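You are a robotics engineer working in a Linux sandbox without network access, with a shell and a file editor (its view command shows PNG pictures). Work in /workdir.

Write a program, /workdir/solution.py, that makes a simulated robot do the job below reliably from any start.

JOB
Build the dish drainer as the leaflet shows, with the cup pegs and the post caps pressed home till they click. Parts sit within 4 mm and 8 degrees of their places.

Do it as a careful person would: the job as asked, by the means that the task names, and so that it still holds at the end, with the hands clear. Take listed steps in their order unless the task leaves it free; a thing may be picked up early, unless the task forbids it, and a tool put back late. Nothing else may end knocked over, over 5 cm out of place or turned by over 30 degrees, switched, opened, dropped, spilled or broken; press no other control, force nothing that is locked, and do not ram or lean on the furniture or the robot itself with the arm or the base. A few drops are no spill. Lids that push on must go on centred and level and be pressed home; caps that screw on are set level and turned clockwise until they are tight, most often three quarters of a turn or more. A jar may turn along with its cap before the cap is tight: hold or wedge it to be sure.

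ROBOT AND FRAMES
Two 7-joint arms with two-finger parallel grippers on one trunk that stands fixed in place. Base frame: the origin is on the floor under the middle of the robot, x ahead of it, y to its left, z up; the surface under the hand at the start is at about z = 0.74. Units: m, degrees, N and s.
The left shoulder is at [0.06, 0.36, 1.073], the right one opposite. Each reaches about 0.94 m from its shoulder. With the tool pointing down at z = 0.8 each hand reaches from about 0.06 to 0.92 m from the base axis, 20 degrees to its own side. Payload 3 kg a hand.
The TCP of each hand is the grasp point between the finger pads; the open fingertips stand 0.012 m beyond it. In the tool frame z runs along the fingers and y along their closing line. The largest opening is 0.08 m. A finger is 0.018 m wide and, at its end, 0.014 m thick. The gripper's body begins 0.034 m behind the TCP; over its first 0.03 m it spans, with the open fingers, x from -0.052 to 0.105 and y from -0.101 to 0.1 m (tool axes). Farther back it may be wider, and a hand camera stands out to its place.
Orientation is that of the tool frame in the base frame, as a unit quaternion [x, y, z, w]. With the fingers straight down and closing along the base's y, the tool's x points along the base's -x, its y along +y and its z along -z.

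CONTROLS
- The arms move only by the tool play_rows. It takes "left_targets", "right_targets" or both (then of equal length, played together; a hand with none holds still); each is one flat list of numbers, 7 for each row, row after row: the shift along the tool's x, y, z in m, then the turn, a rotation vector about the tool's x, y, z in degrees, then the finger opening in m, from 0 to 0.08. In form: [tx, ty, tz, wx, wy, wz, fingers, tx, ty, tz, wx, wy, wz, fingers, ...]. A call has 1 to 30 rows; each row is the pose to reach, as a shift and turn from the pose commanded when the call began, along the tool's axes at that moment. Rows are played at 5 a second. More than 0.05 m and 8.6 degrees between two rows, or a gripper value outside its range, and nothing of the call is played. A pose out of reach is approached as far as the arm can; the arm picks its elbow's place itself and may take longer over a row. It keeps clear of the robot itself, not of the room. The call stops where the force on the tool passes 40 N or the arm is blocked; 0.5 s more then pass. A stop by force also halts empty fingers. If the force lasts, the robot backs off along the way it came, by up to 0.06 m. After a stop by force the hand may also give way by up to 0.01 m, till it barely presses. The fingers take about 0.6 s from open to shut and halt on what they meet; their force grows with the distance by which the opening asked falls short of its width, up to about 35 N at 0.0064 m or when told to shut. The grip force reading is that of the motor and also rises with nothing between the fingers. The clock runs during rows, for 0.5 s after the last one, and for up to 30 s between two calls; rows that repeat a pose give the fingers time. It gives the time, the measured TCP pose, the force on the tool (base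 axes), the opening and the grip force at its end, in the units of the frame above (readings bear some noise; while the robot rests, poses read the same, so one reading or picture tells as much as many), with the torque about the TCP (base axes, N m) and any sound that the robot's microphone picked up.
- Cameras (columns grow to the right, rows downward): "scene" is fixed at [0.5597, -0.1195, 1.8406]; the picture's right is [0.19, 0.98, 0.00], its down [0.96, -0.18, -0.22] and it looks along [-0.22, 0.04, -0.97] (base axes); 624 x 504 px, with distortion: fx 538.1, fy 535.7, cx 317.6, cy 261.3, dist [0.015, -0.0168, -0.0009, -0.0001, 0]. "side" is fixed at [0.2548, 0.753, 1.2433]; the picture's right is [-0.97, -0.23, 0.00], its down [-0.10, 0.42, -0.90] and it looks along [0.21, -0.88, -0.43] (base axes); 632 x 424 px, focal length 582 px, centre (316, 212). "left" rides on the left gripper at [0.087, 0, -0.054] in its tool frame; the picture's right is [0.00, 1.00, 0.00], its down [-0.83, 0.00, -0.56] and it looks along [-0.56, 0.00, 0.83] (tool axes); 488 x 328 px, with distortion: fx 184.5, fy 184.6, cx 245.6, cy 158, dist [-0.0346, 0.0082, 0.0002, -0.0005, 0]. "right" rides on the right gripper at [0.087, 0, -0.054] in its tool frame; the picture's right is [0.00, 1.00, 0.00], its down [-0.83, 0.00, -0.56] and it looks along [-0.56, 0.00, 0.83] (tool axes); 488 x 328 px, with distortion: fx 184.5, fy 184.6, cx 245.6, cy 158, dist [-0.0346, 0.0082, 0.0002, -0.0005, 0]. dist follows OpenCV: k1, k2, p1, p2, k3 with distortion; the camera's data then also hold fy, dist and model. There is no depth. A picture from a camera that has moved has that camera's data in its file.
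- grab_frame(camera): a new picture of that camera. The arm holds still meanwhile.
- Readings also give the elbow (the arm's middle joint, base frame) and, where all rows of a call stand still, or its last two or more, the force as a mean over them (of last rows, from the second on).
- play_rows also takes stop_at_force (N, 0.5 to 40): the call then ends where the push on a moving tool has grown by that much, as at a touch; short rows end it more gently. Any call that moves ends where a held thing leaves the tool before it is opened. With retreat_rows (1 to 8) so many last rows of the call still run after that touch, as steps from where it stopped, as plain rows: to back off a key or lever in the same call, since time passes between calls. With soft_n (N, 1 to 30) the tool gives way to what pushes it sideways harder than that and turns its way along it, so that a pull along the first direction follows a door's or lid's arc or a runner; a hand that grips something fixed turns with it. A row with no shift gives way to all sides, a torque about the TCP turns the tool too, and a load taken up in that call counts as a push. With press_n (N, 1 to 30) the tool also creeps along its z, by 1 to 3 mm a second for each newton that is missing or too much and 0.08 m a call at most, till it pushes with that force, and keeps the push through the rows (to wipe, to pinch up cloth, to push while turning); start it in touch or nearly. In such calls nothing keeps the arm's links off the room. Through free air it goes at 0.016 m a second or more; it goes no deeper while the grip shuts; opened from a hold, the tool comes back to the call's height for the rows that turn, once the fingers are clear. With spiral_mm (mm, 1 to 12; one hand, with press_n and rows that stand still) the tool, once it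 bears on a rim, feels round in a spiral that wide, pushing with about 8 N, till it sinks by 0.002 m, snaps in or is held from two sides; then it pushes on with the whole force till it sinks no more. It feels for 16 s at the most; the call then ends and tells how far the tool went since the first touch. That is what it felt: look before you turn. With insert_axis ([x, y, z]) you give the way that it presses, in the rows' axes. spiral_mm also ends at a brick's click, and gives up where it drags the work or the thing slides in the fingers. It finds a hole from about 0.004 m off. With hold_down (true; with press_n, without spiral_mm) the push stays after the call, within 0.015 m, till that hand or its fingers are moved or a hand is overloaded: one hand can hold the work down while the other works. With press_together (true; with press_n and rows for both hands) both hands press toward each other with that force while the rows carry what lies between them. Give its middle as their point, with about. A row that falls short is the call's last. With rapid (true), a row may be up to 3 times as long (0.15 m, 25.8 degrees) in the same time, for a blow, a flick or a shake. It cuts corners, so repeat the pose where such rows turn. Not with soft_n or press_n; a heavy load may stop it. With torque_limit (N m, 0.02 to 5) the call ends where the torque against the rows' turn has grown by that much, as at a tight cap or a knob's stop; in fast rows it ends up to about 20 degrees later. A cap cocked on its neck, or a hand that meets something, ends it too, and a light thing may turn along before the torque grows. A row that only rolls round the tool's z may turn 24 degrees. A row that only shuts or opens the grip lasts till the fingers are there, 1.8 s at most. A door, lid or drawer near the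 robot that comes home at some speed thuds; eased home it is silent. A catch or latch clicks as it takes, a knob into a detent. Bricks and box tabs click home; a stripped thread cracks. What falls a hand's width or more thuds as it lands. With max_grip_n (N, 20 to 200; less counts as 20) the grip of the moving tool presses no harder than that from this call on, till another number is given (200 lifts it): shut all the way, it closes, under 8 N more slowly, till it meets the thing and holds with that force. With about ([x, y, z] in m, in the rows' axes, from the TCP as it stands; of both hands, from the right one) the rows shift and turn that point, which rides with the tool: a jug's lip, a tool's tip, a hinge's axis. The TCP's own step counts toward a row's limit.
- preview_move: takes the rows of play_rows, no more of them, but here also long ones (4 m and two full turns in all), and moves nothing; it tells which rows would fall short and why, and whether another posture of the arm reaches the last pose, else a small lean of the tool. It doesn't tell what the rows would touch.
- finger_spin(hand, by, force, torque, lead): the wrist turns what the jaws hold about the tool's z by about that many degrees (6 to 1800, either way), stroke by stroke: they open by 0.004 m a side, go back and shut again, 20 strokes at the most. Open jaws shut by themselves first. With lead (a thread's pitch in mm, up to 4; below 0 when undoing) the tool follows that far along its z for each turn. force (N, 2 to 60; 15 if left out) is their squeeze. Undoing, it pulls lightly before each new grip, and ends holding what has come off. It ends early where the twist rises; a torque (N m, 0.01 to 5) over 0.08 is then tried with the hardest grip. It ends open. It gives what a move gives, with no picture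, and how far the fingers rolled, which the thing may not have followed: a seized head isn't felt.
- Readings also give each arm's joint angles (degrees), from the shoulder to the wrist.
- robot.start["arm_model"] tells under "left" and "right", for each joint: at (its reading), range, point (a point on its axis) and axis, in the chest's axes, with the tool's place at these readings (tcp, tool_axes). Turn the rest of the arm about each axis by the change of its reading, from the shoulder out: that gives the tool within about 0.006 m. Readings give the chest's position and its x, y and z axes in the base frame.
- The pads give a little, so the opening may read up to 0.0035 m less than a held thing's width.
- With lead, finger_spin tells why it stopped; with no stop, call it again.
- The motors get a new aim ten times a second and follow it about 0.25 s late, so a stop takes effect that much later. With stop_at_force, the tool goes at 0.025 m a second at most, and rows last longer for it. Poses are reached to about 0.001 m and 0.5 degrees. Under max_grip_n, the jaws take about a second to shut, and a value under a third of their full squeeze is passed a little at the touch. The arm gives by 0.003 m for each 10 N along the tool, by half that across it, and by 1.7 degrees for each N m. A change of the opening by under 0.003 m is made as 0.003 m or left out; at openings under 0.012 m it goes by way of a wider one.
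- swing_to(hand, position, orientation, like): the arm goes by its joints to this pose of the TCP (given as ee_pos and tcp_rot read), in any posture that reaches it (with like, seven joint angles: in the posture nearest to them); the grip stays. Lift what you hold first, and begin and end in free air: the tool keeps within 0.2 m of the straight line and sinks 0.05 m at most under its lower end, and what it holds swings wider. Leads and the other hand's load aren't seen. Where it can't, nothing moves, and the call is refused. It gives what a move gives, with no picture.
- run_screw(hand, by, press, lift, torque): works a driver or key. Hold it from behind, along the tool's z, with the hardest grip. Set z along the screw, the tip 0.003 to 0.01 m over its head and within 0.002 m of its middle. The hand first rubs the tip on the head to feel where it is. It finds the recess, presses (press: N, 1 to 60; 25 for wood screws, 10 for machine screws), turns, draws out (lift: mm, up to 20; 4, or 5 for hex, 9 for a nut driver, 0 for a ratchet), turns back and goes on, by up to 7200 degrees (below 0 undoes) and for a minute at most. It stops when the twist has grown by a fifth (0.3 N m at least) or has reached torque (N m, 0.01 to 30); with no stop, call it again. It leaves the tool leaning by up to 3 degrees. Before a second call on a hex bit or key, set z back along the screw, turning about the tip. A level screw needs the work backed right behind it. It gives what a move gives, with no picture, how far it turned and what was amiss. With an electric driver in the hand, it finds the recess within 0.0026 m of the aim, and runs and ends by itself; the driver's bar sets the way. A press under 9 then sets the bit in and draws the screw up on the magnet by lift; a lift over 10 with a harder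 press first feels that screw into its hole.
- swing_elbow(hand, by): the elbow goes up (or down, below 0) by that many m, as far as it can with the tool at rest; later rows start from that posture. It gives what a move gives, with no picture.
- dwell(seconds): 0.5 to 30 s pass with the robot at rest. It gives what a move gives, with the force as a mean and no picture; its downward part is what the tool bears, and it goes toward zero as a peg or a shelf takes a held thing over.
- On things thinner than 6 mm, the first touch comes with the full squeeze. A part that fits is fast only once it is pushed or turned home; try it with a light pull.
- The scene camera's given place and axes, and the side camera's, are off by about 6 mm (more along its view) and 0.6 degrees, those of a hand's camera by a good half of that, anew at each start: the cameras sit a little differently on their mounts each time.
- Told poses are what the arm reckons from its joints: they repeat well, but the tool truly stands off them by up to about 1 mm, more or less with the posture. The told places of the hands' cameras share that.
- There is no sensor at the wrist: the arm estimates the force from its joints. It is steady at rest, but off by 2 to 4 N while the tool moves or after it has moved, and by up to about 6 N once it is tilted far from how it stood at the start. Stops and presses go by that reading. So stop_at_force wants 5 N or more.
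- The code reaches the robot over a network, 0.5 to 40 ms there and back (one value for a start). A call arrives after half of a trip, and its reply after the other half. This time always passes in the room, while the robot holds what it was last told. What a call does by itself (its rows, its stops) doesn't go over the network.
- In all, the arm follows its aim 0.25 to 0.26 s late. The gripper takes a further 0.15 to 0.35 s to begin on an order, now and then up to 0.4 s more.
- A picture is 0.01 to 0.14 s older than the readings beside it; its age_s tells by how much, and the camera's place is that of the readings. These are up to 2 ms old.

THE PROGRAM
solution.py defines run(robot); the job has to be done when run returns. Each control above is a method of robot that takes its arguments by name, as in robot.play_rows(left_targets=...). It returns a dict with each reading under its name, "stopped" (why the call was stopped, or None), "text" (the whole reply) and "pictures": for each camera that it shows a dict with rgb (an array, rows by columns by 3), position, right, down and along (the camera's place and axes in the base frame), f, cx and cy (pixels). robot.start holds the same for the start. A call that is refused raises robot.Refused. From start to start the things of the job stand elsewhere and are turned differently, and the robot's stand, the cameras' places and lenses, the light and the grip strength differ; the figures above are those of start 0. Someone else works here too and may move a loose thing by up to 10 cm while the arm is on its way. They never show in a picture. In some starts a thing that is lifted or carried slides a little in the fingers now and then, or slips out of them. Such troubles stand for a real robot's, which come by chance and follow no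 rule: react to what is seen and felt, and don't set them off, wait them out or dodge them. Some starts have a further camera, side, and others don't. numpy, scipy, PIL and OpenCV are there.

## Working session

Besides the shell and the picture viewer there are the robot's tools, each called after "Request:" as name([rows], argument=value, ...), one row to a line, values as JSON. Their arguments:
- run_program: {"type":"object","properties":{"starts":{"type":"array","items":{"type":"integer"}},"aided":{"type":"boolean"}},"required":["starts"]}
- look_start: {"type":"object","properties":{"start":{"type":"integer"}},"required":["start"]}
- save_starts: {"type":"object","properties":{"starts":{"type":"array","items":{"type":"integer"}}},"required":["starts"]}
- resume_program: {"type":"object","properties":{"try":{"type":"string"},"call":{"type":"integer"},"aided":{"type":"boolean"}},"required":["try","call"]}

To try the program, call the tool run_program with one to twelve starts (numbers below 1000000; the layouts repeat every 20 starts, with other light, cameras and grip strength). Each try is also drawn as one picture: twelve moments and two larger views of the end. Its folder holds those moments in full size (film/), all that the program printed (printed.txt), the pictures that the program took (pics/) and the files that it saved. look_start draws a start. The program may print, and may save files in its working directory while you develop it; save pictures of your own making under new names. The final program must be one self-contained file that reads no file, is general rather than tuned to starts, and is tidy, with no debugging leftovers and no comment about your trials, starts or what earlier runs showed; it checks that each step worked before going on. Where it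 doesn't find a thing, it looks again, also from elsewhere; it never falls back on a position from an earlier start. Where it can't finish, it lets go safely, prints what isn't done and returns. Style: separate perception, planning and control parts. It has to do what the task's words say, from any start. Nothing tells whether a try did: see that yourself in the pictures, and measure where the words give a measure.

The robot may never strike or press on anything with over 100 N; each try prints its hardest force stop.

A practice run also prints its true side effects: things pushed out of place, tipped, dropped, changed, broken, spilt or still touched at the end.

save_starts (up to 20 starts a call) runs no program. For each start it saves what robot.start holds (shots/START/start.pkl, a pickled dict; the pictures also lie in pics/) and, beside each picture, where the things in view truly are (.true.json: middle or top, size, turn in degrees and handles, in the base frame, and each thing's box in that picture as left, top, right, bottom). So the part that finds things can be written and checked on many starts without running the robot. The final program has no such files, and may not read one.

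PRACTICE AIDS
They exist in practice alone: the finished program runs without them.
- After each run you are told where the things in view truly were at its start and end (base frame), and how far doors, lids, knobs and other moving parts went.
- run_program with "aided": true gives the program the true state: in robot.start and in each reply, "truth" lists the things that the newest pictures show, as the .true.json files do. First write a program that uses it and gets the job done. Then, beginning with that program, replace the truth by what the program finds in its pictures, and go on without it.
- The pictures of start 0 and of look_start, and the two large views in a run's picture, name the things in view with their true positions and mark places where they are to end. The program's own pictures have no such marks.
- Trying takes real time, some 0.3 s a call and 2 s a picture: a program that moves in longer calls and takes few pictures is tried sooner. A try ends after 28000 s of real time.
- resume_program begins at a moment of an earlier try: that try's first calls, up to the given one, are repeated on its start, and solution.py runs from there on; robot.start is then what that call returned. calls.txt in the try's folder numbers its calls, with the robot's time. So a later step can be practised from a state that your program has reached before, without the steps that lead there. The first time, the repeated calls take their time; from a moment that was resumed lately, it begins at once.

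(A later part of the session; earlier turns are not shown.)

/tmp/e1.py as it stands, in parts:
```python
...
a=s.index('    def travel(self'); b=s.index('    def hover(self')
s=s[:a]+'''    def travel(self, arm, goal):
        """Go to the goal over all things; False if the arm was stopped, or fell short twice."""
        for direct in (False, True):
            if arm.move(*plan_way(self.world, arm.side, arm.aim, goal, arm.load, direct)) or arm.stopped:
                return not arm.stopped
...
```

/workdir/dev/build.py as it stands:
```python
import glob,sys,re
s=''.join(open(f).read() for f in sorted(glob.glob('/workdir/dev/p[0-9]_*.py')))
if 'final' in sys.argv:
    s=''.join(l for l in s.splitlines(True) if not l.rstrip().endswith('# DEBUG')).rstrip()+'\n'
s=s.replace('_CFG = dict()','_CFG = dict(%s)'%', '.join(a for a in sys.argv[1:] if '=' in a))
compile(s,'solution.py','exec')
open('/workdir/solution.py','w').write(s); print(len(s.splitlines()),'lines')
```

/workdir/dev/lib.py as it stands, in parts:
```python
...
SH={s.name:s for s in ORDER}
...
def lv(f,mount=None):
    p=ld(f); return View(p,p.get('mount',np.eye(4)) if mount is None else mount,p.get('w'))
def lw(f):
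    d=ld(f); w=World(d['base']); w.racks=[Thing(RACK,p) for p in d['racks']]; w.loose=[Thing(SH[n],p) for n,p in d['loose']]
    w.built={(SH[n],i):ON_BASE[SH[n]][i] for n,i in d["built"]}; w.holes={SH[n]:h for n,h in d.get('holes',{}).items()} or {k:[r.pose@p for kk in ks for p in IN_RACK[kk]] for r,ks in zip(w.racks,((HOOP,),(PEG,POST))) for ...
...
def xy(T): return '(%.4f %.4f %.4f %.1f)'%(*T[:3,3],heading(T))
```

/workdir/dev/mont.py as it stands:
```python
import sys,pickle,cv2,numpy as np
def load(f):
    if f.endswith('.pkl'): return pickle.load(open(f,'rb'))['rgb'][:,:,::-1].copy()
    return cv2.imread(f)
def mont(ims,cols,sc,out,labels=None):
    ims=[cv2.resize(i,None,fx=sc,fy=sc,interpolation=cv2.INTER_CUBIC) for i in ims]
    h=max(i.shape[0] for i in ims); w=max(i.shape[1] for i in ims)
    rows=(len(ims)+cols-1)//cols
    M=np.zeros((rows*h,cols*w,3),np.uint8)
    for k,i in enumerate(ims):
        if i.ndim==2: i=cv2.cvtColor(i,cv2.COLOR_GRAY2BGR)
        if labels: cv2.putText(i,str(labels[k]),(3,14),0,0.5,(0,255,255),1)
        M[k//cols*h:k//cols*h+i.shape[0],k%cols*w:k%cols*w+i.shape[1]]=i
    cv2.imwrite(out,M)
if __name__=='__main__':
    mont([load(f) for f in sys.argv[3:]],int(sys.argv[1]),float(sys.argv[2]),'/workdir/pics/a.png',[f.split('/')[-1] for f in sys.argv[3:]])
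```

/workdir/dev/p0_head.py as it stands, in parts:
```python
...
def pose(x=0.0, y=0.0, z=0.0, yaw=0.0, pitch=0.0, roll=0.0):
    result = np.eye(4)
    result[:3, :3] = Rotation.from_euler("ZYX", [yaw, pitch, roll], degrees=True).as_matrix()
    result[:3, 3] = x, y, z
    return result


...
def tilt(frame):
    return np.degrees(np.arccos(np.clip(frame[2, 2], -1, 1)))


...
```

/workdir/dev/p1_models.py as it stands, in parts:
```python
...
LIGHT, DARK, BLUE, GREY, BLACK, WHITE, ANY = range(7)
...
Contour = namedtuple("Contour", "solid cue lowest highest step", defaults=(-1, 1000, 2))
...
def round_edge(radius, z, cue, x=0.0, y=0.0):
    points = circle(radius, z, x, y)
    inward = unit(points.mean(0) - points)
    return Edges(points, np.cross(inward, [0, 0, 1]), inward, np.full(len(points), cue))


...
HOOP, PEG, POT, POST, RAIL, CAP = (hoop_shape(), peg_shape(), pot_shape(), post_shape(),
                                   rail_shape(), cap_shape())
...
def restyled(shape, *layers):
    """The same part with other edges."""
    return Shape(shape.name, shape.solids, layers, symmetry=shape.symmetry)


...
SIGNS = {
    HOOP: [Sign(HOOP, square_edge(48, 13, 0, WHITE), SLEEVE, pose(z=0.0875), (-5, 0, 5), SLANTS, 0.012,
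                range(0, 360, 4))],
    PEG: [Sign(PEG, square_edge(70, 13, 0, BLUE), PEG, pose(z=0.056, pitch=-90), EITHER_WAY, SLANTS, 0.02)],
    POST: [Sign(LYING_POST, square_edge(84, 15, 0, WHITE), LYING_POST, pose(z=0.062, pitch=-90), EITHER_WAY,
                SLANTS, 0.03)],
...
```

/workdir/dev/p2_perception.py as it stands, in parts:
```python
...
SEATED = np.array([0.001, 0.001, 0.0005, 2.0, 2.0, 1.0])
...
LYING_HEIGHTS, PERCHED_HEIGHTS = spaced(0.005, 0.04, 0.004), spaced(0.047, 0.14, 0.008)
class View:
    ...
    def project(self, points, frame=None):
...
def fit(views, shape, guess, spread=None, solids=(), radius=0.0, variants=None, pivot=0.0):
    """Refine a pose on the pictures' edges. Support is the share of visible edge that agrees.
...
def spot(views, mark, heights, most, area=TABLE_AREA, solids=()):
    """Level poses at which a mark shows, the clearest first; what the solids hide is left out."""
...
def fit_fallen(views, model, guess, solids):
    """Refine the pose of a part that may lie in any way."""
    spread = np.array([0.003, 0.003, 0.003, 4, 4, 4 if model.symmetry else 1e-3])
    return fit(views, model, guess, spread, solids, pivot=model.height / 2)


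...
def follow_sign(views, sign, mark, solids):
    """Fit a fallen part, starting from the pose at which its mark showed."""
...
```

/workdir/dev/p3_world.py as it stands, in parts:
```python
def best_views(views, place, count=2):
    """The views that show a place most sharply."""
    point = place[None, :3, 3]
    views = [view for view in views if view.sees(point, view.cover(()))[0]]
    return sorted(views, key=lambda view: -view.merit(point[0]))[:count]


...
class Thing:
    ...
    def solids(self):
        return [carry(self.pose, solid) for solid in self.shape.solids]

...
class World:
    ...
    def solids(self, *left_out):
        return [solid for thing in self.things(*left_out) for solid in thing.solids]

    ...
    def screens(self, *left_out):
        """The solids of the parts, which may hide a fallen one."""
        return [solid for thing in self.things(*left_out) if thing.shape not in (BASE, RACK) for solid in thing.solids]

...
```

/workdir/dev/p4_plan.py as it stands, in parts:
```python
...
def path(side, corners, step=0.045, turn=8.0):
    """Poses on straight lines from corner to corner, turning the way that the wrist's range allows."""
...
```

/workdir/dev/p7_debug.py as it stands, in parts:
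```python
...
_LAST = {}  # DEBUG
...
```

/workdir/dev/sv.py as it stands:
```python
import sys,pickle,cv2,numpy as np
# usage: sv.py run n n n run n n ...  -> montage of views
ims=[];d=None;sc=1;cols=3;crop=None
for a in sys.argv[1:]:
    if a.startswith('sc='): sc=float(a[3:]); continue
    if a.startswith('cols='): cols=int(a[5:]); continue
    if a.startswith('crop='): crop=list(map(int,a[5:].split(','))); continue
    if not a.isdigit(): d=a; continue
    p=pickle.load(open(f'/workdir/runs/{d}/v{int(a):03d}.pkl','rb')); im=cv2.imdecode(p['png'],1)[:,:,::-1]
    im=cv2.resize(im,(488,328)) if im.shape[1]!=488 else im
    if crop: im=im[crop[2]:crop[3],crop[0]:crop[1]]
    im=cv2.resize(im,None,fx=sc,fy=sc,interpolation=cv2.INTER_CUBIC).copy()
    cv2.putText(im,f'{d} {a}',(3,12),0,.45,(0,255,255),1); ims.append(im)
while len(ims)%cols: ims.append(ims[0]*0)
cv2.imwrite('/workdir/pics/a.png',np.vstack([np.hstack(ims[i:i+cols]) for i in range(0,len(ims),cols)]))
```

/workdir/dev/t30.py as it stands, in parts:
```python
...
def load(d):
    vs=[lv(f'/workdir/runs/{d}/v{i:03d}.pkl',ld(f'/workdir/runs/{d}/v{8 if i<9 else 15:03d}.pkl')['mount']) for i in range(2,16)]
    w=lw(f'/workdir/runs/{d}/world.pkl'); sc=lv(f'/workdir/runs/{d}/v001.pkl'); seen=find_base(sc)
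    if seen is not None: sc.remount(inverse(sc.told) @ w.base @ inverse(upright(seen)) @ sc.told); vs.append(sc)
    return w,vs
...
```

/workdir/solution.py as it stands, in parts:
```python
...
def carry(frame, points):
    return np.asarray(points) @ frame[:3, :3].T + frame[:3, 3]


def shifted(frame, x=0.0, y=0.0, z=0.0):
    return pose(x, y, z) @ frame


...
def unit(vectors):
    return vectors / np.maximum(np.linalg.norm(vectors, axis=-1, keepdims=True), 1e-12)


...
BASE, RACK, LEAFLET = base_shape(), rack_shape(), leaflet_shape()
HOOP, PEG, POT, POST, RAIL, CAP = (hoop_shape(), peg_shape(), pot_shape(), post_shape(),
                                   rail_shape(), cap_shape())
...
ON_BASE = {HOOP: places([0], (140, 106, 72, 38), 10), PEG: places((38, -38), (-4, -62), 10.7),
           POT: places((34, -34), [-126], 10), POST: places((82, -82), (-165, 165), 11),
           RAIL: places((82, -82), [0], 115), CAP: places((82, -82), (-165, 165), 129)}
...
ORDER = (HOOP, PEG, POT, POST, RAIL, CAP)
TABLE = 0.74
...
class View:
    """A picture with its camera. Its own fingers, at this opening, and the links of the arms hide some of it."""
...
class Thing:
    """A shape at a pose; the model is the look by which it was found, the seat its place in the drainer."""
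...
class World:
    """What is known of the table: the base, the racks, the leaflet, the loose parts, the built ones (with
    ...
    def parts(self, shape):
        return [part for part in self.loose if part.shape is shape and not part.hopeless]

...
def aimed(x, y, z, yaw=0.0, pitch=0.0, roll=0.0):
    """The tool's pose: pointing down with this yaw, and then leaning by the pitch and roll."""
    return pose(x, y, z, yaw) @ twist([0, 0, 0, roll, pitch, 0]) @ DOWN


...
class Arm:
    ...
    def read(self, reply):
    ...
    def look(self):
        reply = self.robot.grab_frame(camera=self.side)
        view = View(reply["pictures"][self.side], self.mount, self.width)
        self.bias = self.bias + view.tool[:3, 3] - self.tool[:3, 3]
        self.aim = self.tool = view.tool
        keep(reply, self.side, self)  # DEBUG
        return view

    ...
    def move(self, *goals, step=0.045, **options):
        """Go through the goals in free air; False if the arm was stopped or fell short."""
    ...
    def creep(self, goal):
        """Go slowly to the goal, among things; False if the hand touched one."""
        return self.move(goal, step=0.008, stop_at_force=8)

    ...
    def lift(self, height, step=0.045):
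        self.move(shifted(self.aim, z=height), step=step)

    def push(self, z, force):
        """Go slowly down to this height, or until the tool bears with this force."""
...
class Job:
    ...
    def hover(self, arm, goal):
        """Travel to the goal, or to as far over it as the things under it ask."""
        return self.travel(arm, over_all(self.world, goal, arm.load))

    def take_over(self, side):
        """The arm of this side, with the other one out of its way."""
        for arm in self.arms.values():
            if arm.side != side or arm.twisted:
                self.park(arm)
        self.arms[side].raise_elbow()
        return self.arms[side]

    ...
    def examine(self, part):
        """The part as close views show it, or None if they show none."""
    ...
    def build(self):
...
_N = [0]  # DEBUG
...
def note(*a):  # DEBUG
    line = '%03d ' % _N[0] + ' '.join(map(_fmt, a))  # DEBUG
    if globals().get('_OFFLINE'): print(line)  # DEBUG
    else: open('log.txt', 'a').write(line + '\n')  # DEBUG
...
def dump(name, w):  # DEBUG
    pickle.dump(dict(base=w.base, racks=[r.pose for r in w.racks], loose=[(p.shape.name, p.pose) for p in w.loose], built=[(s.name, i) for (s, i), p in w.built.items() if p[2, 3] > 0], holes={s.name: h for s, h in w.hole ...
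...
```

View /workdir/runs/026_start16/film.png

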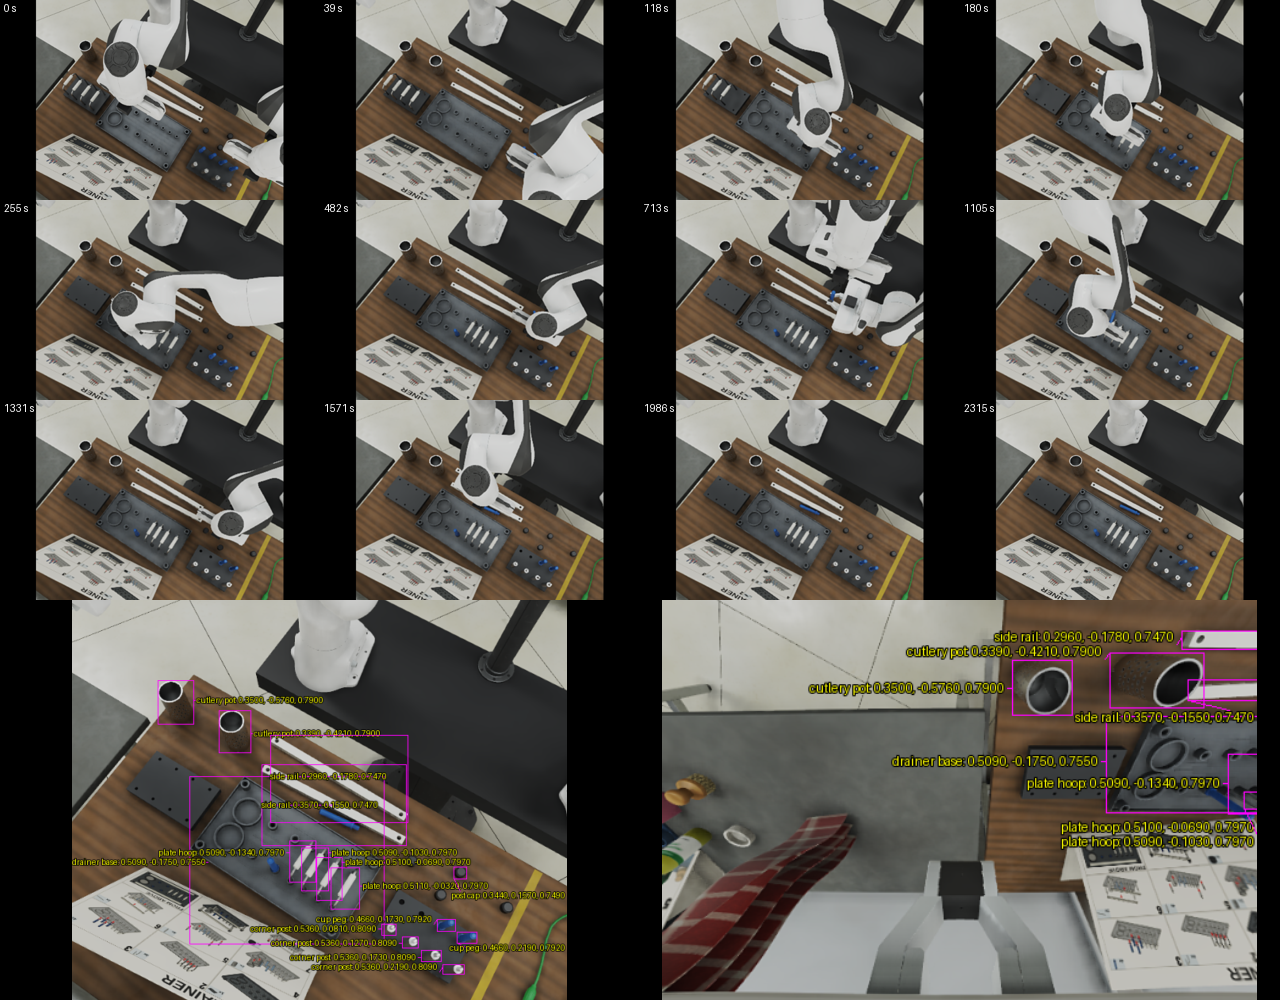

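```bash
cd /workdir; grep -v 'elbow\|stray\|raised' runs/026_start16/log.txt | awk '$1>=104 && $1<=175' | cut -c1-220 | head -70
```

```text
104   route [0.33 -0.09 0.38 0.08] [0.81 0.81 0.8 0.84 0.85 0.9 0.95]
104   route [0.38 0.08 0.36 -0.05] [0.95 0.9 0.85 0.84 0.87 0.9 0.95]
104 OFFER left [57 8 -17 154 140 78 -167]
104 INSTALL cup peg 1 right 0.5 (0.3595 -0.0491 0.9208 -80.5) lean 0 [0.5 t90 o27] [0.1 t15 o27]
104    short right (0.3414 0.0594 1.1668 -170.5) [0.79 -8.58 0.39 0.33 0.14 0.53] [7 -16 44 117 11 76 37] [rm can: row 19 (row 19: the arm would meet the other arm; short by 0.01 m and 0.0 degrees)]
104    short right (0.3414 0.0594 1.1668 -170.5) [0.33 -8.86 0.39 0.11 0.01 0.53] [7 -16 43 117 12 76 37] [arm can: row 2 (row 2: the arm would meet the other arm; short by 0.009 m and 1.0 degrees)]
106  high (0.3591 -0.0498 0.9230 9.5)|0.96,142 [0.51 0.01]
107  low (0.3599 -0.0495 0.9230 9.5)|0.92,75 (0.3585 -0.0493 0.9238 9.5)|0.95,216 [0.88 0.38]
107  grip 0.0124 [-0.9 2.4 1.2]
108   route [0.36 -0.05 0.36 -0.2 0.47 -0.18] [1.08 1.03 0.98 0.93 0.88 0.87 0.89]
108 INJECT (0.4470 -0.1836 0.8809 -166.2)
108 HUNT cup peg [0.47 -0.18 0.89]
118  base (0.5087 -0.1733 0.7411 -0.8)|0.86,4259
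118 FOUND cup peg [0.47 -0.16 0.76] 93 true [1.1 -332 -32.7] 0
118 RESCUE cup peg 1 right 12.1 False skew 0 [] [-6.93 0 2] [13.3 -27 0] 0.022
120  lying (0.4190 -0.1704 0.7620 -167.0)|0.76,225 [-1.5 -0.03 0.21] true [-0.32 -333 -32.5] 0
121  lying (0.4187 -0.1705 0.7618 -167.0)|0.77,326 [-0.24 -0.13 -0.14] true [-0.57 -333 -32.5] 0
121    short right (0.4210 -0.1700 0.7686 -166.9) [-0.46 -0.15 -29.8 0.06 0.03 -0.08] [-117 -25 151 166 -0 -33 26] [row 1 (row 1: joint 6 at its end (1 is at the shoulder); short by 0.005 m and 0.0 degrees)]
121  touch [-12.8 -3.13 26.6]
121    short right (0.3800 -0.6800 1.0800 180.0) [-27.5 507 51.7 -3.13 -27.2 -12.5] [-122 12 164 138 150 -33 -129] [ 6 (row 6: joint 3, 6 at its end (1 is at the shoulder); short by 0.017 m and 0.0 degrees)]
121    short right (0.3800 -0.6800 1.0800 180.0) [-26.6 507 47.9 -3.25 -27.3 -12.5] [-122 13 163 138 150 -33 -129] [ 1 (row 1: joint 3, 6 at its end (1 is at the shoulder); short by 0.027 m and 0.0 degrees)]
121    short right (0.4066 -0.1733 1.0800 -167.3) [22.4 -1.34 40.9 -0.83 -0.3 -0.15] [-122 14 162 138 150 -33 -130] [ 1 (row 1: joint 3, 6 at its end (1 is at the shoulder); short by 0.022 m and 0.0 degrees)]
121 SWING right (0.4058 -0.1747 1.0334 -167.1) [-122 14 162 138 150 -33 -130]
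121 HUNT cup peg [0.47 -0.16 0.76]
131  base (0.5086 -0.1732 0.7412 -0.8)|0.82,4265
131 FOUND cup peg [0.47 -0.16 0.76] 93 true [0.54 -332 -31.6] 0
131 RESCUE cup peg 1 right 11.7 False skew 0 [] [-7.73 0 3.93] [13.2 -12.3 0] 0.022
133  lying (0.4198 -0.1703 0.7619 -167.0)|0.79,236 [-0.04 0.01 -0.81] true [0.55 -333 -32.6] 0
134  lying (0.4198 -0.1702 0.7617 -167.0)|0.83,344 [0.02 0.08 -0.18] true [0.57 -333 -32.7] 0
134  grip 0.0158 [-2.2 1 5.5]
134 HUNT cup peg [0.47 -0.16 0.76]
144  base (0.5085 -0.1732 0.7409 -0.8)|0.82,4239
144 FOUND cup peg [0.47 -0.16 0.76] 93 true [0.5 -333 -31.9] 0
144 RESCUE cup peg 1 left 12.0 False skew 0 [] [-7.73 0 3.93] [13.1 -12.3 0] 0.022
146  lying (0.4215 -0.1724 0.7588 -167.2)|0.81,236 [1.66 -1.47 -3.58] true [2.2 -335 -34.8] 0
147  lying (0.4206 -0.1725 0.7603 -167.2)|0.80,346 [-0.87 -0.09 1.57] true [1.29 -335 -33.5] 0
147  grip 0.0166 [0.1 0.7 0.1]
147 HUNT cup peg [0.47 -0.16 0.76]
157  base (0.5086 -0.1732 0.7410 -0.8)|0.81,4257
157 FOUND cup peg [0.47 -0.16 0.76] 93 true [1.11 -333 -32.3] 0
157 RESCUE cup peg 1 left 12.5 False skew 0 [] [-6.93 0 2] [13.2 -27.4 0] 0.022
159  lying (0.4207 -0.1719 0.7610 -167.1)|0.75,224 [0.29 -0.99 -0.9] true [1.48 -334 -33.4] 0
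160  lying (0.4199 -0.1723 0.7605 -167.1)|0.75,327 [-0.78 -0.4 -0.5] true [0.66 -334 -33.4] 0
160  grip 0.0165 [1.2 1 -0.8]
160 HUNT cup peg [0.47 -0.16 0.76]
170  base (0.5085 -0.1731 0.7411 -0.8)|0.81,4225
170 FOUND cup peg [0.47 -0.16 0.76] 93 true [0.65 -333 -31.8] 0
170 RESCUE cup peg 1 right 13.3 False skew 0 [] [-8.86 -2.37 3.54] [11.1 -12 15.1] 0.022
172  lying (0.4205 -0.1716 0.7607 -167.0)|0.82,236 [0.5 -0.41 -1.69] true [1.23 -334 -33.5] 0
173  lying (0.4197 -0.1718 0.7617 -167.0)|0.72,345 [-0.77 -0.21 1.01] true [0.38 -334 -32.5] 0
173  grip 0.0087 [-2.3 1.3 1.5]
174 LAY cup peg (0.3010 0.0483 0.7633 -91.0) [89 -10 -0] 95
174   route [0.42 -0.17 0.36 -0.2 0.3 0.05] [0.9 0.9 0.87 0.82 0.81 0.81 0.81 0.81 0.81]
174    ! right [] stopped in row 13 (right hand): F (0.3002 0.0473 0.7609 -91.1) [-1.4 1.8 2.5]
174    push 0.7613 (0.3002 0.0473 0.7609 -91.1) [-1.4 1.8 2.5]
175 HUNT cup peg [0.3 0.09 0.75]
```

```bash
cd /workdir; grep -v 'elbow\|raised' runs/026_start2/log.txt | awk '$1>=168 && $1<=275' | cut -c1-200 | head -60; python3 dev/sv.py sc=1 cols=3 026_start2 173 174 175 176 177 178 179 269 271
```

```text
168  base (0.5005 -0.1556 0.7411 5.0)|0.90,271
169  base (0.5001 -0.1558 0.7402 4.9)|0.92,509
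169    ! left [heard: snap] stopped in row 18 (left hand): F (0.5682 0.0147 0.8841 115.0) [-0.7 -2 1.7]
169    push 0.8719 (0.5682 0.0147 0.8841 115.0) [-0.7 -2 1.7]
169  seated 0.2 1 [0.2 -0.88]
171  base (0.5004 -0.1560 0.7404 4.9)|0.94,471
171  check (0.5677 0.0152 0.8692 4.9)|0.79,138 [-0.48 -0.31 -0.21 -0.95 -0.02 0.01]
171 INSTALL post cap 3 left 0.7 (0.5075 0.3100 0.7400 0.0) lean 0 [0.2 t15 o37] [0.6 t290 o37]
172  high (0.5077 0.3101 0.7402 15.0)|0.99,69 [0 0]
173  low (0.5080 0.3104 0.7402 15.0)|0.86,69 (0.5075 0.3102 0.7411 15.0)|0.92,138 [0 0]
173  grip 0.0218 [-2.7 -1.4 1.9]
174   route [0.51 0.31 0.41 0] [0.87 0.82 0.81 0.82 0.87 0.89 0.93 0.94]
174 INJECT (0.4790 0.2218 0.8076 171.9)
174 TROUBLE a post cap has gone astray
174 HUNT post cap [0.46 0.18 0.82]
179 HUNT post cap [0.42 0.08 0.74]
184    stray post cap [0.4 -0.17 0.74] 106 0.59 211 True True
184    stray post cap [0.61 -0.13 0.88] 75 0.51 140 True False
189  base (0.4994 -0.1558 0.7403 5.0)|0.77,1436
189 HUNT post cap [0.42 0.38 0.74]
194    stray post cap [0.48 0.22 0.76] 72 0.62 279 True True
199 HUNT post cap [0.42 -0.22 0.74]
204    stray post cap [0.54 -0.16 0.76] 6 0.75 153 True True
204    stray post cap [0.61 -0.16 0.88] 62 0.58 193 True True
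209  base (0.4995 -0.1563 0.7394 5.0)|0.77,1317
214  base (0.4993 -0.1566 0.7400 5.0)|0.81,764
214 HUNT post cap [0.42 -0.52 0.74]
219    stray post cap [0.58 -0.37 0.88] 70 0.51 169 True False
219 HUNT post cap [0.46 0.18 0.82]
224 HUNT post cap [0.37 0.28 0.74]
229 HUNT post cap [0.37 0.06 0.74]
234    stray post cap [0.48 0.22 0.77] 2 0.68 266 True True
234    stray post cap [0.44 0.08 0.75] 106 0.6 299 True True
244 HUNT post cap [0.59 0.28 0.74]
249    stray post cap [0.48 0.22 0.76] 75 0.66 259 True True
254 HUNT post cap [0.59 0.06 0.74]
259 HUNT post cap [0.37 0.5 0.74]
264    stray post cap [0.54 0.49 0.78] 112 0.58 138 True True
264    stray post cap [0.56 0.56 0.78] 112 0.51 148 True False
269    stray post cap [0.54 0.5 0.83] 107 0.6 242 True True
269    stray post cap [0.54 0.48 0.82] 66 0.51 280 True False
269 FOUND post cap [0.54 0.5 0.83] 107 true [-31.8 485 -49.5] 0
269 RESCUE post cap 3 left 7.4 False skew 0 [] [0 0 9] [0.85 -47.4 0] 0.037
271  lying (0.5438 0.5008 0.8309 -0.2)|0.22,140 [0.01 -0.61 -0.23] true [-31.6 485 -50.3] 0
271 TROUBLE a post cap has gone astray
271 HUNT post cap [0.54 0.5 0.83]
```

View /workdir/pics/a.png

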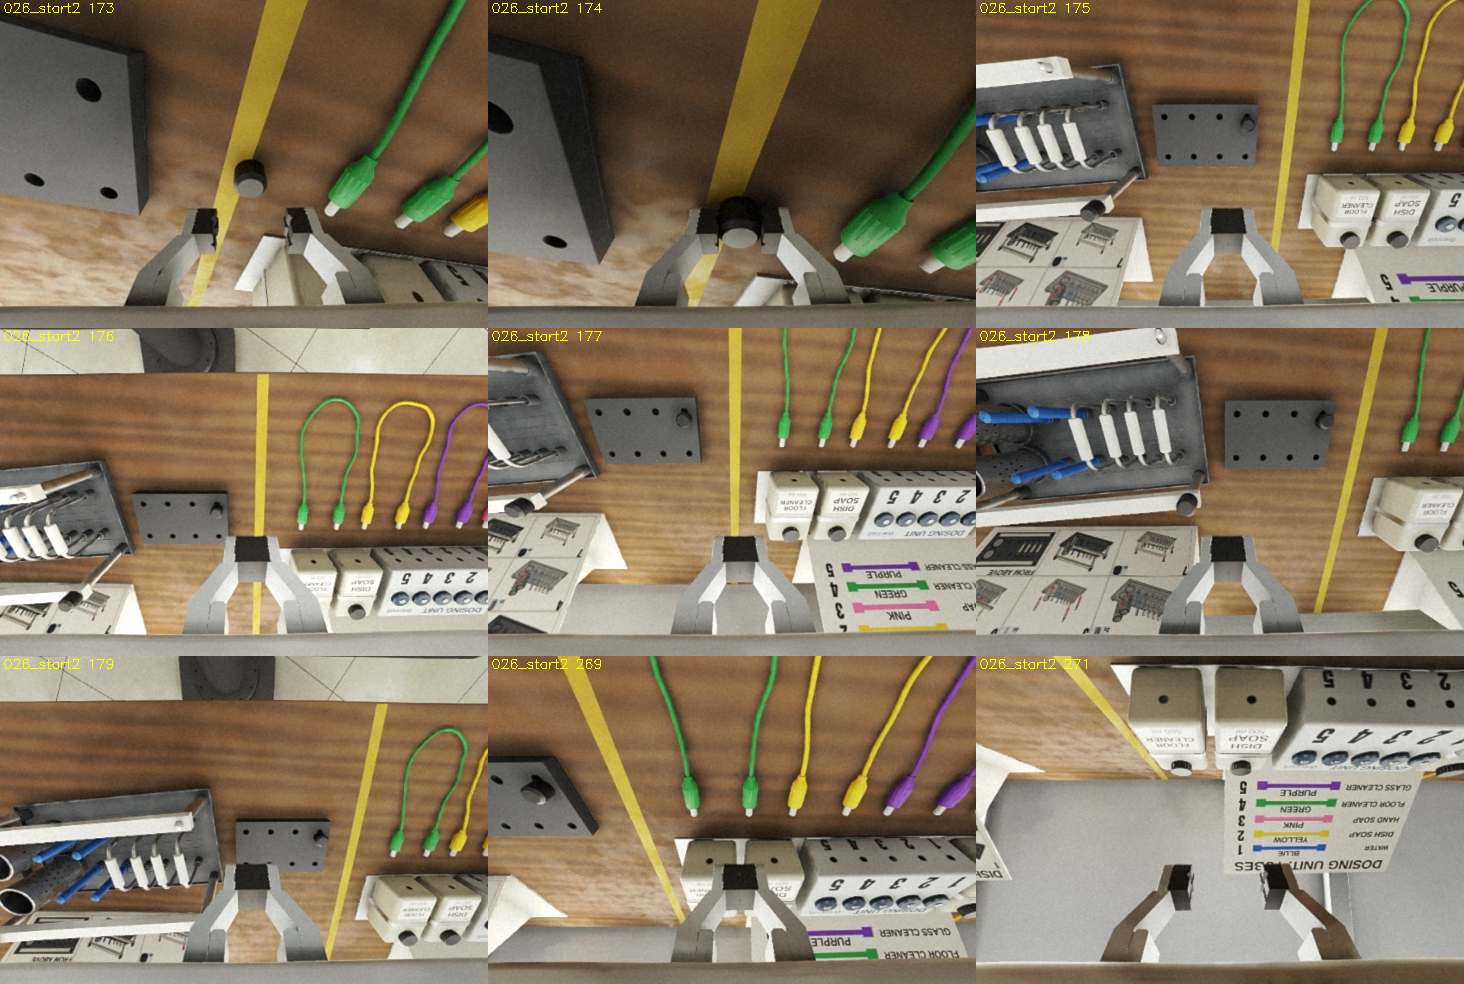

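```bash
cd /workdir/dev; cat sv.py; cat t29.py; cat > /tmp/z.py <<'EOF'
import sys; sys.path.insert(0,'/workdir/dev')
from lib import *
ims=[]
for n in (175,176,177,178,179,195,196,197,198,199,235,236,237,238,239):
    v=lv(f'/workdir/runs/026_start2/v{n:03d}.pkl'); p=v.project(np.array([[.477,.217,.767]]))[0]
    im=cv2.getRectSubPix(v.rgb,(60,60),tuple(map(float,p)))
    ims.append(cv2.resize(np.clip(im*1.6,0,255).astype(np.uint8)[:,:,::-1],None,fx=4,fy=4,interpolation=cv2.INTER_CUBIC))
cv2.imwrite('/workdir/pics/a.png',np.vstack([np.hstack(ims[i:i+5]) for i in (0,5,10)]))
EOF
python3 /tmp/z.py
```

```text
import sys,pickle,cv2,numpy as np
# usage: sv.py run n n n run n n ...  -> montage of views
ims=[];d=None;sc=1;cols=3;crop=None
for a in sys.argv[1:]:
    if a.startswith('sc='): sc=float(a[3:]); continue
    if a.startswith('cols='): cols=int(a[5:]); continue
    if a.startswith('crop='): crop=list(map(int,a[5:].split(','))); continue
    if not a.isdigit(): d=a; continue
    p=pickle.load(open(f'/workdir/runs/{d}/v{int(a):03d}.pkl','rb')); im=cv2.imdecode(p['png'],1)[:,:,::-1]
    im=cv2.resize(im,(488,328)) if im.shape[1]!=488 else im
    if crop: im=im[crop[2]:crop[3],crop[0]:crop[1]]
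    im=cv2.resize(im,None,fx=sc,fy=sc,interpolation=cv2.INTER_CUBIC).copy()
    cv2.putText(im,f'{d} {a}',(3,12),0,.45,(0,255,255),1); ims.append(im)
while len(ims)%cols: ims.append(ims[0]*0)
cv2.imwrite('/workdir/pics/a.png',np.vstack([np.hstack(ims[i:i+cols]) for i in range(0,len(ims),cols)]))
from lib import *
d=sys.argv[1]; sh=SH[sys.argv[2]]; n=int(sys.argv[3]); c=np.array([*map(float,sys.argv[4].split(',')),0])
old=[lv(f'/workdir/runs/{d}/v{i:03d}.pkl',ld(f'/workdir/runs/{d}/v{8 if i<9 else 15:03d}.pkl')['mount']) for i in range(2,16)]
views=[lv(f'/workdir/runs/{d}/v{i:03d}.pkl') for i in range(n+1,n+6)]
w=lw(sorted(f for f in glob.glob(f'/workdir/runs/{d}/d[0-9]*.pkl') if int(f[-7:-4])<=n)[-1]); w.first_views=old
for v in views: print(v.eye)
s=w.find_stray(views,sh,c,.05,.05)
p=s[0]; print(p.middle,tilt(p.pose),p.points[:,2].min())
ims=[]
for v in views:
    x,y=np.clip(v.project(p.middle).astype(int),(60,50),(428,278))
    ims.append(draw(v,[(p.model,p.pose)],4,w.screens(),(x-60,x+60,y-50,y+50)))
ims.append(ims[0]*0)
cv2.imwrite('/workdir/pics/a.png',np.vstack([np.hstack(ims[:3]),np.hstack(ims[3:])]))
```

View /workdir/pics/a.png

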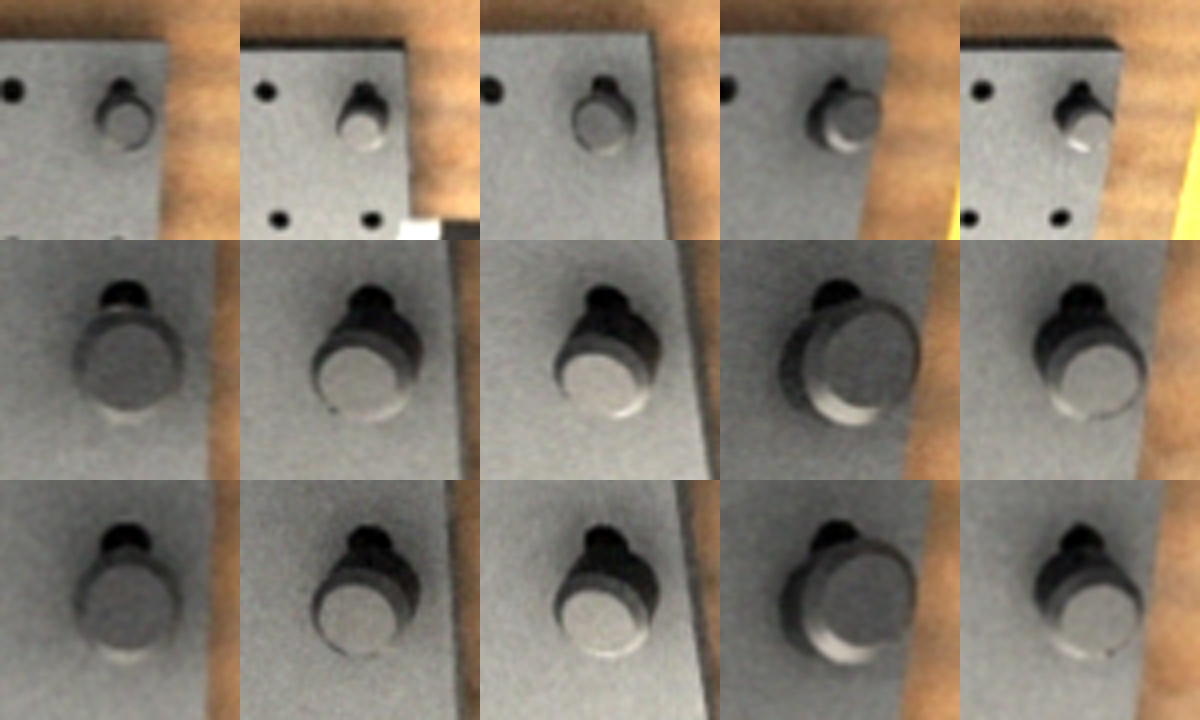

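```bash
cd /workdir/dev; cat > t31.py <<'EOF'
from lib import *
from t30 import load
d=sys.argv[1]; sh=SH[sys.argv[2]]; c=np.array([*map(float,sys.argv[3].split(',')),0])
_,old=load(d)
for n in map(int,sys.argv[4:]):
    views=[lv(f'/workdir/runs/{d}/v{i:03d}.pkl') for i in range(n+1,n+6)]
    w=lw(sorted(f for f in glob.glob(f'/workdir/runs/{d}/d[0-9]*.pkl') if int(f[-7:-4])<=n)[-1]); w.first_views=old
    sign=SIGNS[sh][0]; area=np.repeat(c[:2],2)+np.array([-1,1,-1,1])*.07
    _LAST['v']=1
    for hs in (LYING_HEIGHTS,PERCHED_HEIGHTS):
      for mark in spot(views,sign.mark,hs,3,area,w.screens()):
        f=follow_sign(best_views(views,mark,4),sign,mark,w.screens())
        b=fit(best_views(w.first_views,f.pose,4),sign.model,f.pose,SEATED)
        print(n,xy(mark),xy(f.pose),round(tilt(f.pose)),round(f.support,2),f.count,'before',round(b.support,2))
    for m in (CAP,restyled(CAP,round_edge(8.7,18,ANY),Contour(CAP.solids[0],ANY,step=1.5))):
        f=fit_fallen(views,m,fit(views,m,pose(c[0],c[1],.758),radius=.01).pose,[]); b=fit(best_views(w.first_views,f.pose,4),m,f.pose,SEATED); print('  direct',xy(f.pose),round(tilt(f.pose)),round(f.support,2),f.count,round(b.support,2))
EOF
python3 t31.py 026_start2 'post cap' .477,.217 174 194 234
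```

```text
Traceback (most recent call last):
  File "/workdir/dev/t31.py", line 9, in <module>
    _LAST['v']=1
    ^^^^^
NameError: name '_LAST' is not defined. Did you mean: 'FLAT'?
```

```bash
cd /workdir/dev; sed -i "s/^    _LAST\['v'\]=1/    import lib; lib._LAST['v']=1/" t31.py; python3 t31.py 026_start2 'post cap' .477,.217 174 194 234
```

```text
[0.47 0.31 0.28]
174 (0.4750 0.2190 0.7606 0.0) (0.4690 0.2248 0.7641 -41.9) 89 0.48 340 before 0.3
174 (0.4370 0.2170 0.7567 0.0) (0.4443 0.2183 0.7609 0.1) 107 0.55 372 before 0.39
174 (0.4370 0.1750 0.7567 0.0) (0.4447 0.1741 0.7604 -0.0) 105 0.55 372 before 0.41
[0.29 0.27 0.27]
174 (0.4650 0.2210 0.7870 0.0) (0.4669 0.2250 0.7726 119.1) 92 0.44 374 before 0.28
174 (0.4550 0.2590 0.8800 0.0) (0.4579 0.2585 0.8895 80.0) 179 0.33 404 before 0.3
174 (0.4950 0.2110 0.8800 0.0) (0.4952 0.2028 0.8808 100.2) 68 0.42 307 before 0.22
  direct (0.4773 0.2186 0.7588 -0.0) 1 0.66 345 0.31
  direct (0.4772 0.2187 0.7591 -0.0) 1 0.87 505 0.41
[0.5  0.33 0.3 ]
194 (0.4750 0.2190 0.7606 0.0) (0.4816 0.2163 0.7635 160.6) 72 0.4 280 before 0.31
194 (0.4390 0.2270 0.7489 0.0) (0.4455 0.2277 0.7572 -2.3) 93 0.57 305 before 0.37
194 (0.5330 0.2230 0.7722 0.0) (0.5342 0.2168 0.7601 -142.5) 93 0.32 387 before 0.37
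[0.52 0.51 0.47]
194 (0.4610 0.2110 0.8722 0.0) (0.4631 0.2139 0.8804 100.0) 178 0.2 373 before 0.21
194 (0.4230 0.1790 0.8645 0.0) (0.4193 0.1794 0.8676 -1.2) 87 0.5 100 before 0.24
194 (0.4210 0.2590 0.8800 0.0) (0.4259 0.2588 0.8783 0.0) 106 0.33 129 before 0.12
  direct (0.4715 0.2159 0.7586 0.0) 2 0.31 345 0.47
  direct (0.4778 0.2189 0.7587 0.0) 1 0.86 505 0.42
[0.49 0.33 0.29]
234 (0.4750 0.2190 0.7606 0.0) (0.4811 0.2169 0.7598 160.2) 71 0.47 279 before 0.37
234 (0.4390 0.2250 0.7489 0.0) (0.4457 0.2276 0.7557 0.0) 94 0.51 305 before 0.4
234 (0.5350 0.2270 0.7606 0.0) (0.5507 0.2258 0.7572 -177.9) 85 0.41 254 before 0.47
[0.53 0.53 0.47]
234 (0.4610 0.2110 0.8722 0.0) (0.4511 0.2164 0.8728 -20.5) 65 0.19 339 before 0.27
234 (0.4230 0.1790 0.8722 0.0) (0.4204 0.1802 0.8695 -0.6) 89 0.5 103 before 0.3
234 (0.4830 0.1670 0.8800 0.0) (0.4846 0.1624 0.8858 -20.0) 172 0.27 266 before 0.16
  direct (0.4778 0.2187 0.7585 -0.0) 0 0.6 345 0.32
  direct (0.4777 0.2186 0.7585 -0.0) 1 0.9 505 0.4
```

```bash
cd /workdir; head -5 runs/026_start7/calls.txt | cut -c1-200; python3 - <<'EOF'
import pickle
for d,ns in (('026_start7',(192,197,202)),('026_start16',(193,203))):
  for n in ns: print(d,n,pickle.load(open(f'/workdir/runs/{d}/v{n:03d}.pkl','rb'))['time'])
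EOF
grep -n 'grab_frame' runs/026_start7/calls.txt | sed -n '202p' | cut -c1-150;  grep -n 'grab_frame' runs/026_start16/calls.txt | sed -n '67p;203p' | cut -c1-150; grep -E '^(067|202) ' runs/026_start{7,16}/log.txt | cut -c1-220; cat dev/ev.py
```

```text
1 1.0 s play_rows
2 2.4 s play_rows
3 5.3 s play_rows
4 9.0 s play_rows
5 9.0 s grab_frame
026_start7 192 1228.2
026_start7 197 1250.6
026_start7 202 1289.7
026_start16 193 1417.7
026_start16 203 1489.3
568:568 1289.7 s grab_frame
173:173 358.9 s grab_frame
557:557 1489.3 s grab_frame
runs/026_start7/log.txt:067  high (0.4646 0.2235 0.7446 0.3)|0.98,97 [-0.38 -0.08]
runs/026_start7/log.txt:202  base (0.4971 -0.0951 0.7389 5.7)|0.84,2032
runs/026_start7/log.txt:202    stray corner post [0.47 0.1 0.75] 90 0.65 684 True True
runs/026_start7/log.txt:202    stray corner post [0.47 0.1 0.75] 89 0.58 686 False True
runs/026_start7/log.txt:202 FOUND corner post [0.47 0.1 0.75] 90 true [0.35 1 -0.03] 90
runs/026_start7/log.txt:202 HOPELESS corner post [0.47 0.1 0.75]
runs/026_start7/log.txt:202 TROUBLE a corner post has gone astray
runs/026_start7/log.txt:202    elbow left -0.003 [-47 -17 2 136 1 61 -46]
runs/026_start7/log.txt:202 HUNT corner post [0.47 0.1 0.75]
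runs/026_start7/log.txt:202    elbow left -0.003 [-47 -17 2 136 1 61 -46]
runs/026_start16/log.txt:067    stray cup peg [0.37 -0 0.75] 93 0.72 460 True True
runs/026_start16/log.txt:067    stray cup peg [0.37 -0.01 0.75] 92 0.7 462 False True
runs/026_start16/log.txt:067 FOUND cup peg [0.37 -0 0.75] 93 true [-92.9 -178 -42.2] 0
runs/026_start16/log.txt:067 RESCUE cup peg 1 right 8.3 False skew 0 [] [-3 -0 6] [84.1 -3.27 0] 0.022
runs/026_start16/log.txt:067    elbow right -0.048 [4 16 37 142 1 37 40]
import sys,glob,re
# compact event list: ev.py RUN [from to]
lo,hi=(int(sys.argv[2]),int(sys.argv[3])) if len(sys.argv)>3 else (0,9999)
for d in sorted(glob.glob('/workdir/runs/'+sys.argv[1]+'*')):
    print('==',d.split('/')[-1]); last='';k=0;out=[]
    for l in open(d+'/log.txt'):
        t=l.split()
        if not lo<=int(t[0])<=hi: continue
        if t[1] in('SLIP','INJECT','HUNT','FOUND','RESCUE','LAY','ASIDE','TROUBLE','SWING','short','touch','raised','HOPELESS','OFFER','NUDGE','REFIT','AMISS'):
            s=l[4:].strip(); s=re.sub(r'(\d\.\d{3})\d+',r'\1',s); s=re.sub(r'\b(cup|plate|cutlery|corner|side|post) (peg|hoop|pot|post|rail|cap)\b',r'\2',s); s=re.sub(r'\b0\.','.',s)
            if 'astray' in s: s='~'
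            s=s[:150 if t[1]=='short' else 85]
            if out and out[-1][1]==s: out[-1][2]+=1
            else: out.append([t[0],s,1])
    line=''
    for n,s,k in out:
        if s[:4] in('SLIP','INJE','ASID') or len(line)>230: print(line); line=''
        line+=' | %s %s%s'%(n,s,' x%d'%k if k>1 else '')
    print(line)
```

```bash
cd /workdir/dev; cat > xp.py <<'EOF'
# usage: xp.py RUN_startN viewno script.py [k=v] -> solution.py that restores the world at that view and runs the script's xp(job)
import sys,glob,pickle,base64,zlib,subprocess
d,n,script=sys.argv[1],int(sys.argv[2]),sys.argv[3]
subprocess.run(['python3','/workdir/dev/build.py',*sys.argv[4:]])
R=f'/workdir/runs/{d}/'
ld=lambda f:pickle.load(open(f,'rb'))
wf=sorted(f for f in glob.glob(R+'d[0-9]*.pkl') if int(f[-7:-4])<=n)
w=ld(wf[-1] if wf else R+'world.pkl')
mounts={'left':ld(R+'v008.pkl')['mount'],'right':ld(R+'v015.pkl')['mount']}
first=[]
for i in range(2,16):
    p=ld(R+f'v{i:03d}.pkl'); p['mount']=mounts[p['side']]; p.pop('truth'); first.append(p)
blob=base64.b64encode(zlib.compress(pickle.dumps((w,mounts,first)))).decode()
open('/workdir/solution.py','a').write(f'''
import base64,zlib
def restore(robot):
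    d,mounts,first=pickle.loads(zlib.decompress(base64.b64decode("{blob}")))
    SH={{s.name:s for s in ORDER}}
    w=World(d['base']); w.racks=[Thing(RACK,p) for p in d['racks']]; w.loose=[Thing(SH[n],p) for n,p in d['loose']]
    w.built={{(SH[n],i):ON_BASE[SH[n]][i] for n,i in d["built"]}}; w.holes={{SH[n]:h for n,h in d['holes'].items()}}
    w.table,w.bench,w.clutter,w.leaflet=d['table'],d['bench'],d['clutter'],d['leaflet']
    w.first_views=[View(dict(p,rgb=cv2.imdecode(p['png'],1)),p['mount'],p['w']) for p in first]
    job=Job(robot); job.world=w; _N[0]=300
    for side,arm in job.arms.items(): arm.mount=mounts[side]
    dump('world',w)
    return job
'''+open(script).read()+'''
def run(robot): xp(restore(robot))
''')
g=[l for l in open(R+'calls.txt') if 'grab_frame' in l]; print('call',g[n-1].split()[0])
EOF
cat > x1.py <<'EOF'
def xp(job):
    w=job.world
    def see(part):
        p=job.examine(part)
        note('SEE', p and p.middle*100, p and p.pose[:3,2], p and round(tilt(p.pose)))
        return p or part
    part=see(Thing(PEG,pose(.37,0,.70)))
    def drag(part,local,top,shift,yaw,pitch,side='right',depth=.0015):
        arm=job.take_over(side); arm.opening=0.0
        pt=carry(part.pose,local); pt[2]=top
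        tool=aimed(0,0,0,yaw,pitch)
        s=np.sign(pitch); tip=carry(tool,[(.009*k,0,.012) for k in (-1,1)]); tip=tip[tip[:,2].argmin()] if pitch else tip.mean(0)
        tool=shifted(tool,*(pt-tip))
        job.hover(arm,shifted(tool,z=.05)); arm.creep(shifted(tool,z=.012))
        arm.push(tool[2,3]-.006,6); note('  at',(arm.tool-tool)[:3,3]*1e3,arm.force)
        arm.look()
        ok=arm.move(shifted(arm.aim,*shift),step=.005,stop_at_force=20); note('  dragged',ok,arm.force,np.array(shift)*100)
        arm.look(); arm.lift(.05,step=.01)
    for k,(pitch,lateral) in enumerate(((0,0),(30,0),(0,1))):
        ax=unit(part.pose[:3,2]*(1,1,0)); ax=ax*np.sign(ax[1]); yaw=np.degrees(np.arctan2(ax[1],ax[0]))-90
        d=np.cross([0,0,1],ax)*.03 if lateral else ax*.03*(1-2*(k%2))
        drag(part,[0,0,.055],carry(part.pose,[0,0,.055])[2]+.0065,d,yaw,pitch)
        part=see(part)
    for cap,pitch in zip(sorted(w.parts(CAP),key=lambda c:c.pose[1,3])[:2],(0,30)):
        w.loose.remove(cap); note('CAP',cap.middle*100)
        drag(cap,[0,0,0],TABLE+.018,(0,.03,0),0,pitch,'left'); w.loose.append(see(cap))
    rail=min(w.parts(RAIL),key=lambda r:r.pose[0,3]); w.loose.remove(rail); note('RAIL',rail.middle*100)
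    drag(rail,[0,0,0],TABLE+.014,(0,-.03,0),0,0); see(rail)
EOF
python3 xp.py 026_start16 67 x1.py; ls -la ../solution.py
```

```text
2397 lines
call 173
-rw-r--r-- 1 agent agent 4582798 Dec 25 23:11 ../solution.py
```

Request:
resume_program(try="026_start16", call=173, aided=true)

```text
start 16: the program ran to its end; ended at 623 s after 124 calls; force stops 0; side effects: none; picture: runs/027_start16/film.png
truly, at the start (base frame, m): drainer base middle [0.509, -0.175, 0.755], turned -91.0 degrees; plate hoop middle [0.516, -0.401, 0.791], turned -90.0 degrees; corner post middle [0.536, 0.219, 0.809], turned -90.0 degrees; plate hoop middle [0.516, -0.447, 0.791], turned -90.0 degrees; corner post middle [0.536, 0.173, 0.809], turned -90.0 degrees; plate hoop middle [0.516, -0.493, 0.791], turned -90.0 degrees; corner post middle [0.536, 0.127, 0.809], turned -90.0 degrees; plate hoop middle [0.516, -0.539, 0.791], turned -90.0 degrees; corner post middle [0.536, 0.081, 0.809], turned -90.0 degrees; cutlery pot middle [0.339, -0.421, 0.79], turned -54.0 degrees; side rail middle [0.296, -0.178, 0.747], turned -91.0 degrees; cutlery pot middle [0.35, -0.576, 0.79], turned -21.0 degrees; side rail middle [0.357, -0.155, 0.747], turned -87.0 degrees; cup peg middle [0.466, 0.219, 0.792], turned -90.0 degrees; post cap middle [0.344, 0.157, 0.749], turned 43.0 degrees; cup peg middle [0.466, 0.173, 0.792], turned -90.0 degrees
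truly, at the end (base frame, m): drainer base middle [0.509, -0.175, 0.755], turned -91.0 degrees; plate hoop middle [0.511, -0.032, 0.797], turned -91.0 degrees; corner post middle [0.536, 0.219, 0.809], turned -90.0 degrees; plate hoop middle [0.51, -0.069, 0.797], turned -91.0 degrees; corner post middle [0.536, 0.173, 0.809], turned -90.0 degrees; plate hoop middle [0.509, -0.103, 0.797], turned -91.0 degrees; corner post middle [0.536, 0.127, 0.809], turned -90.0 degrees; plate hoop middle [0.509, -0.137, 0.797], turned -91.0 degrees; corner post middle [0.536, 0.081, 0.809], turned -90.0 degrees; cutlery pot middle [0.339, -0.421, 0.79], turned -54.0 degrees; side rail middle [0.296, -0.179, 0.747], turned -91.0 degrees; cutlery pot middle [0.35, -0.576, 0.79], turned -21.0 degrees; side rail middle [0.356, -0.155, 0.747], turned -87.0 degrees; cup peg middle [0.466, 0.219, 0.792], turned -90.0 degrees; post cap middle [0.344, 0.157, 0.749], turned 43.0 degrees; cup peg middle [0.466, 0.173, 0.792], turned -105.0 degrees
```

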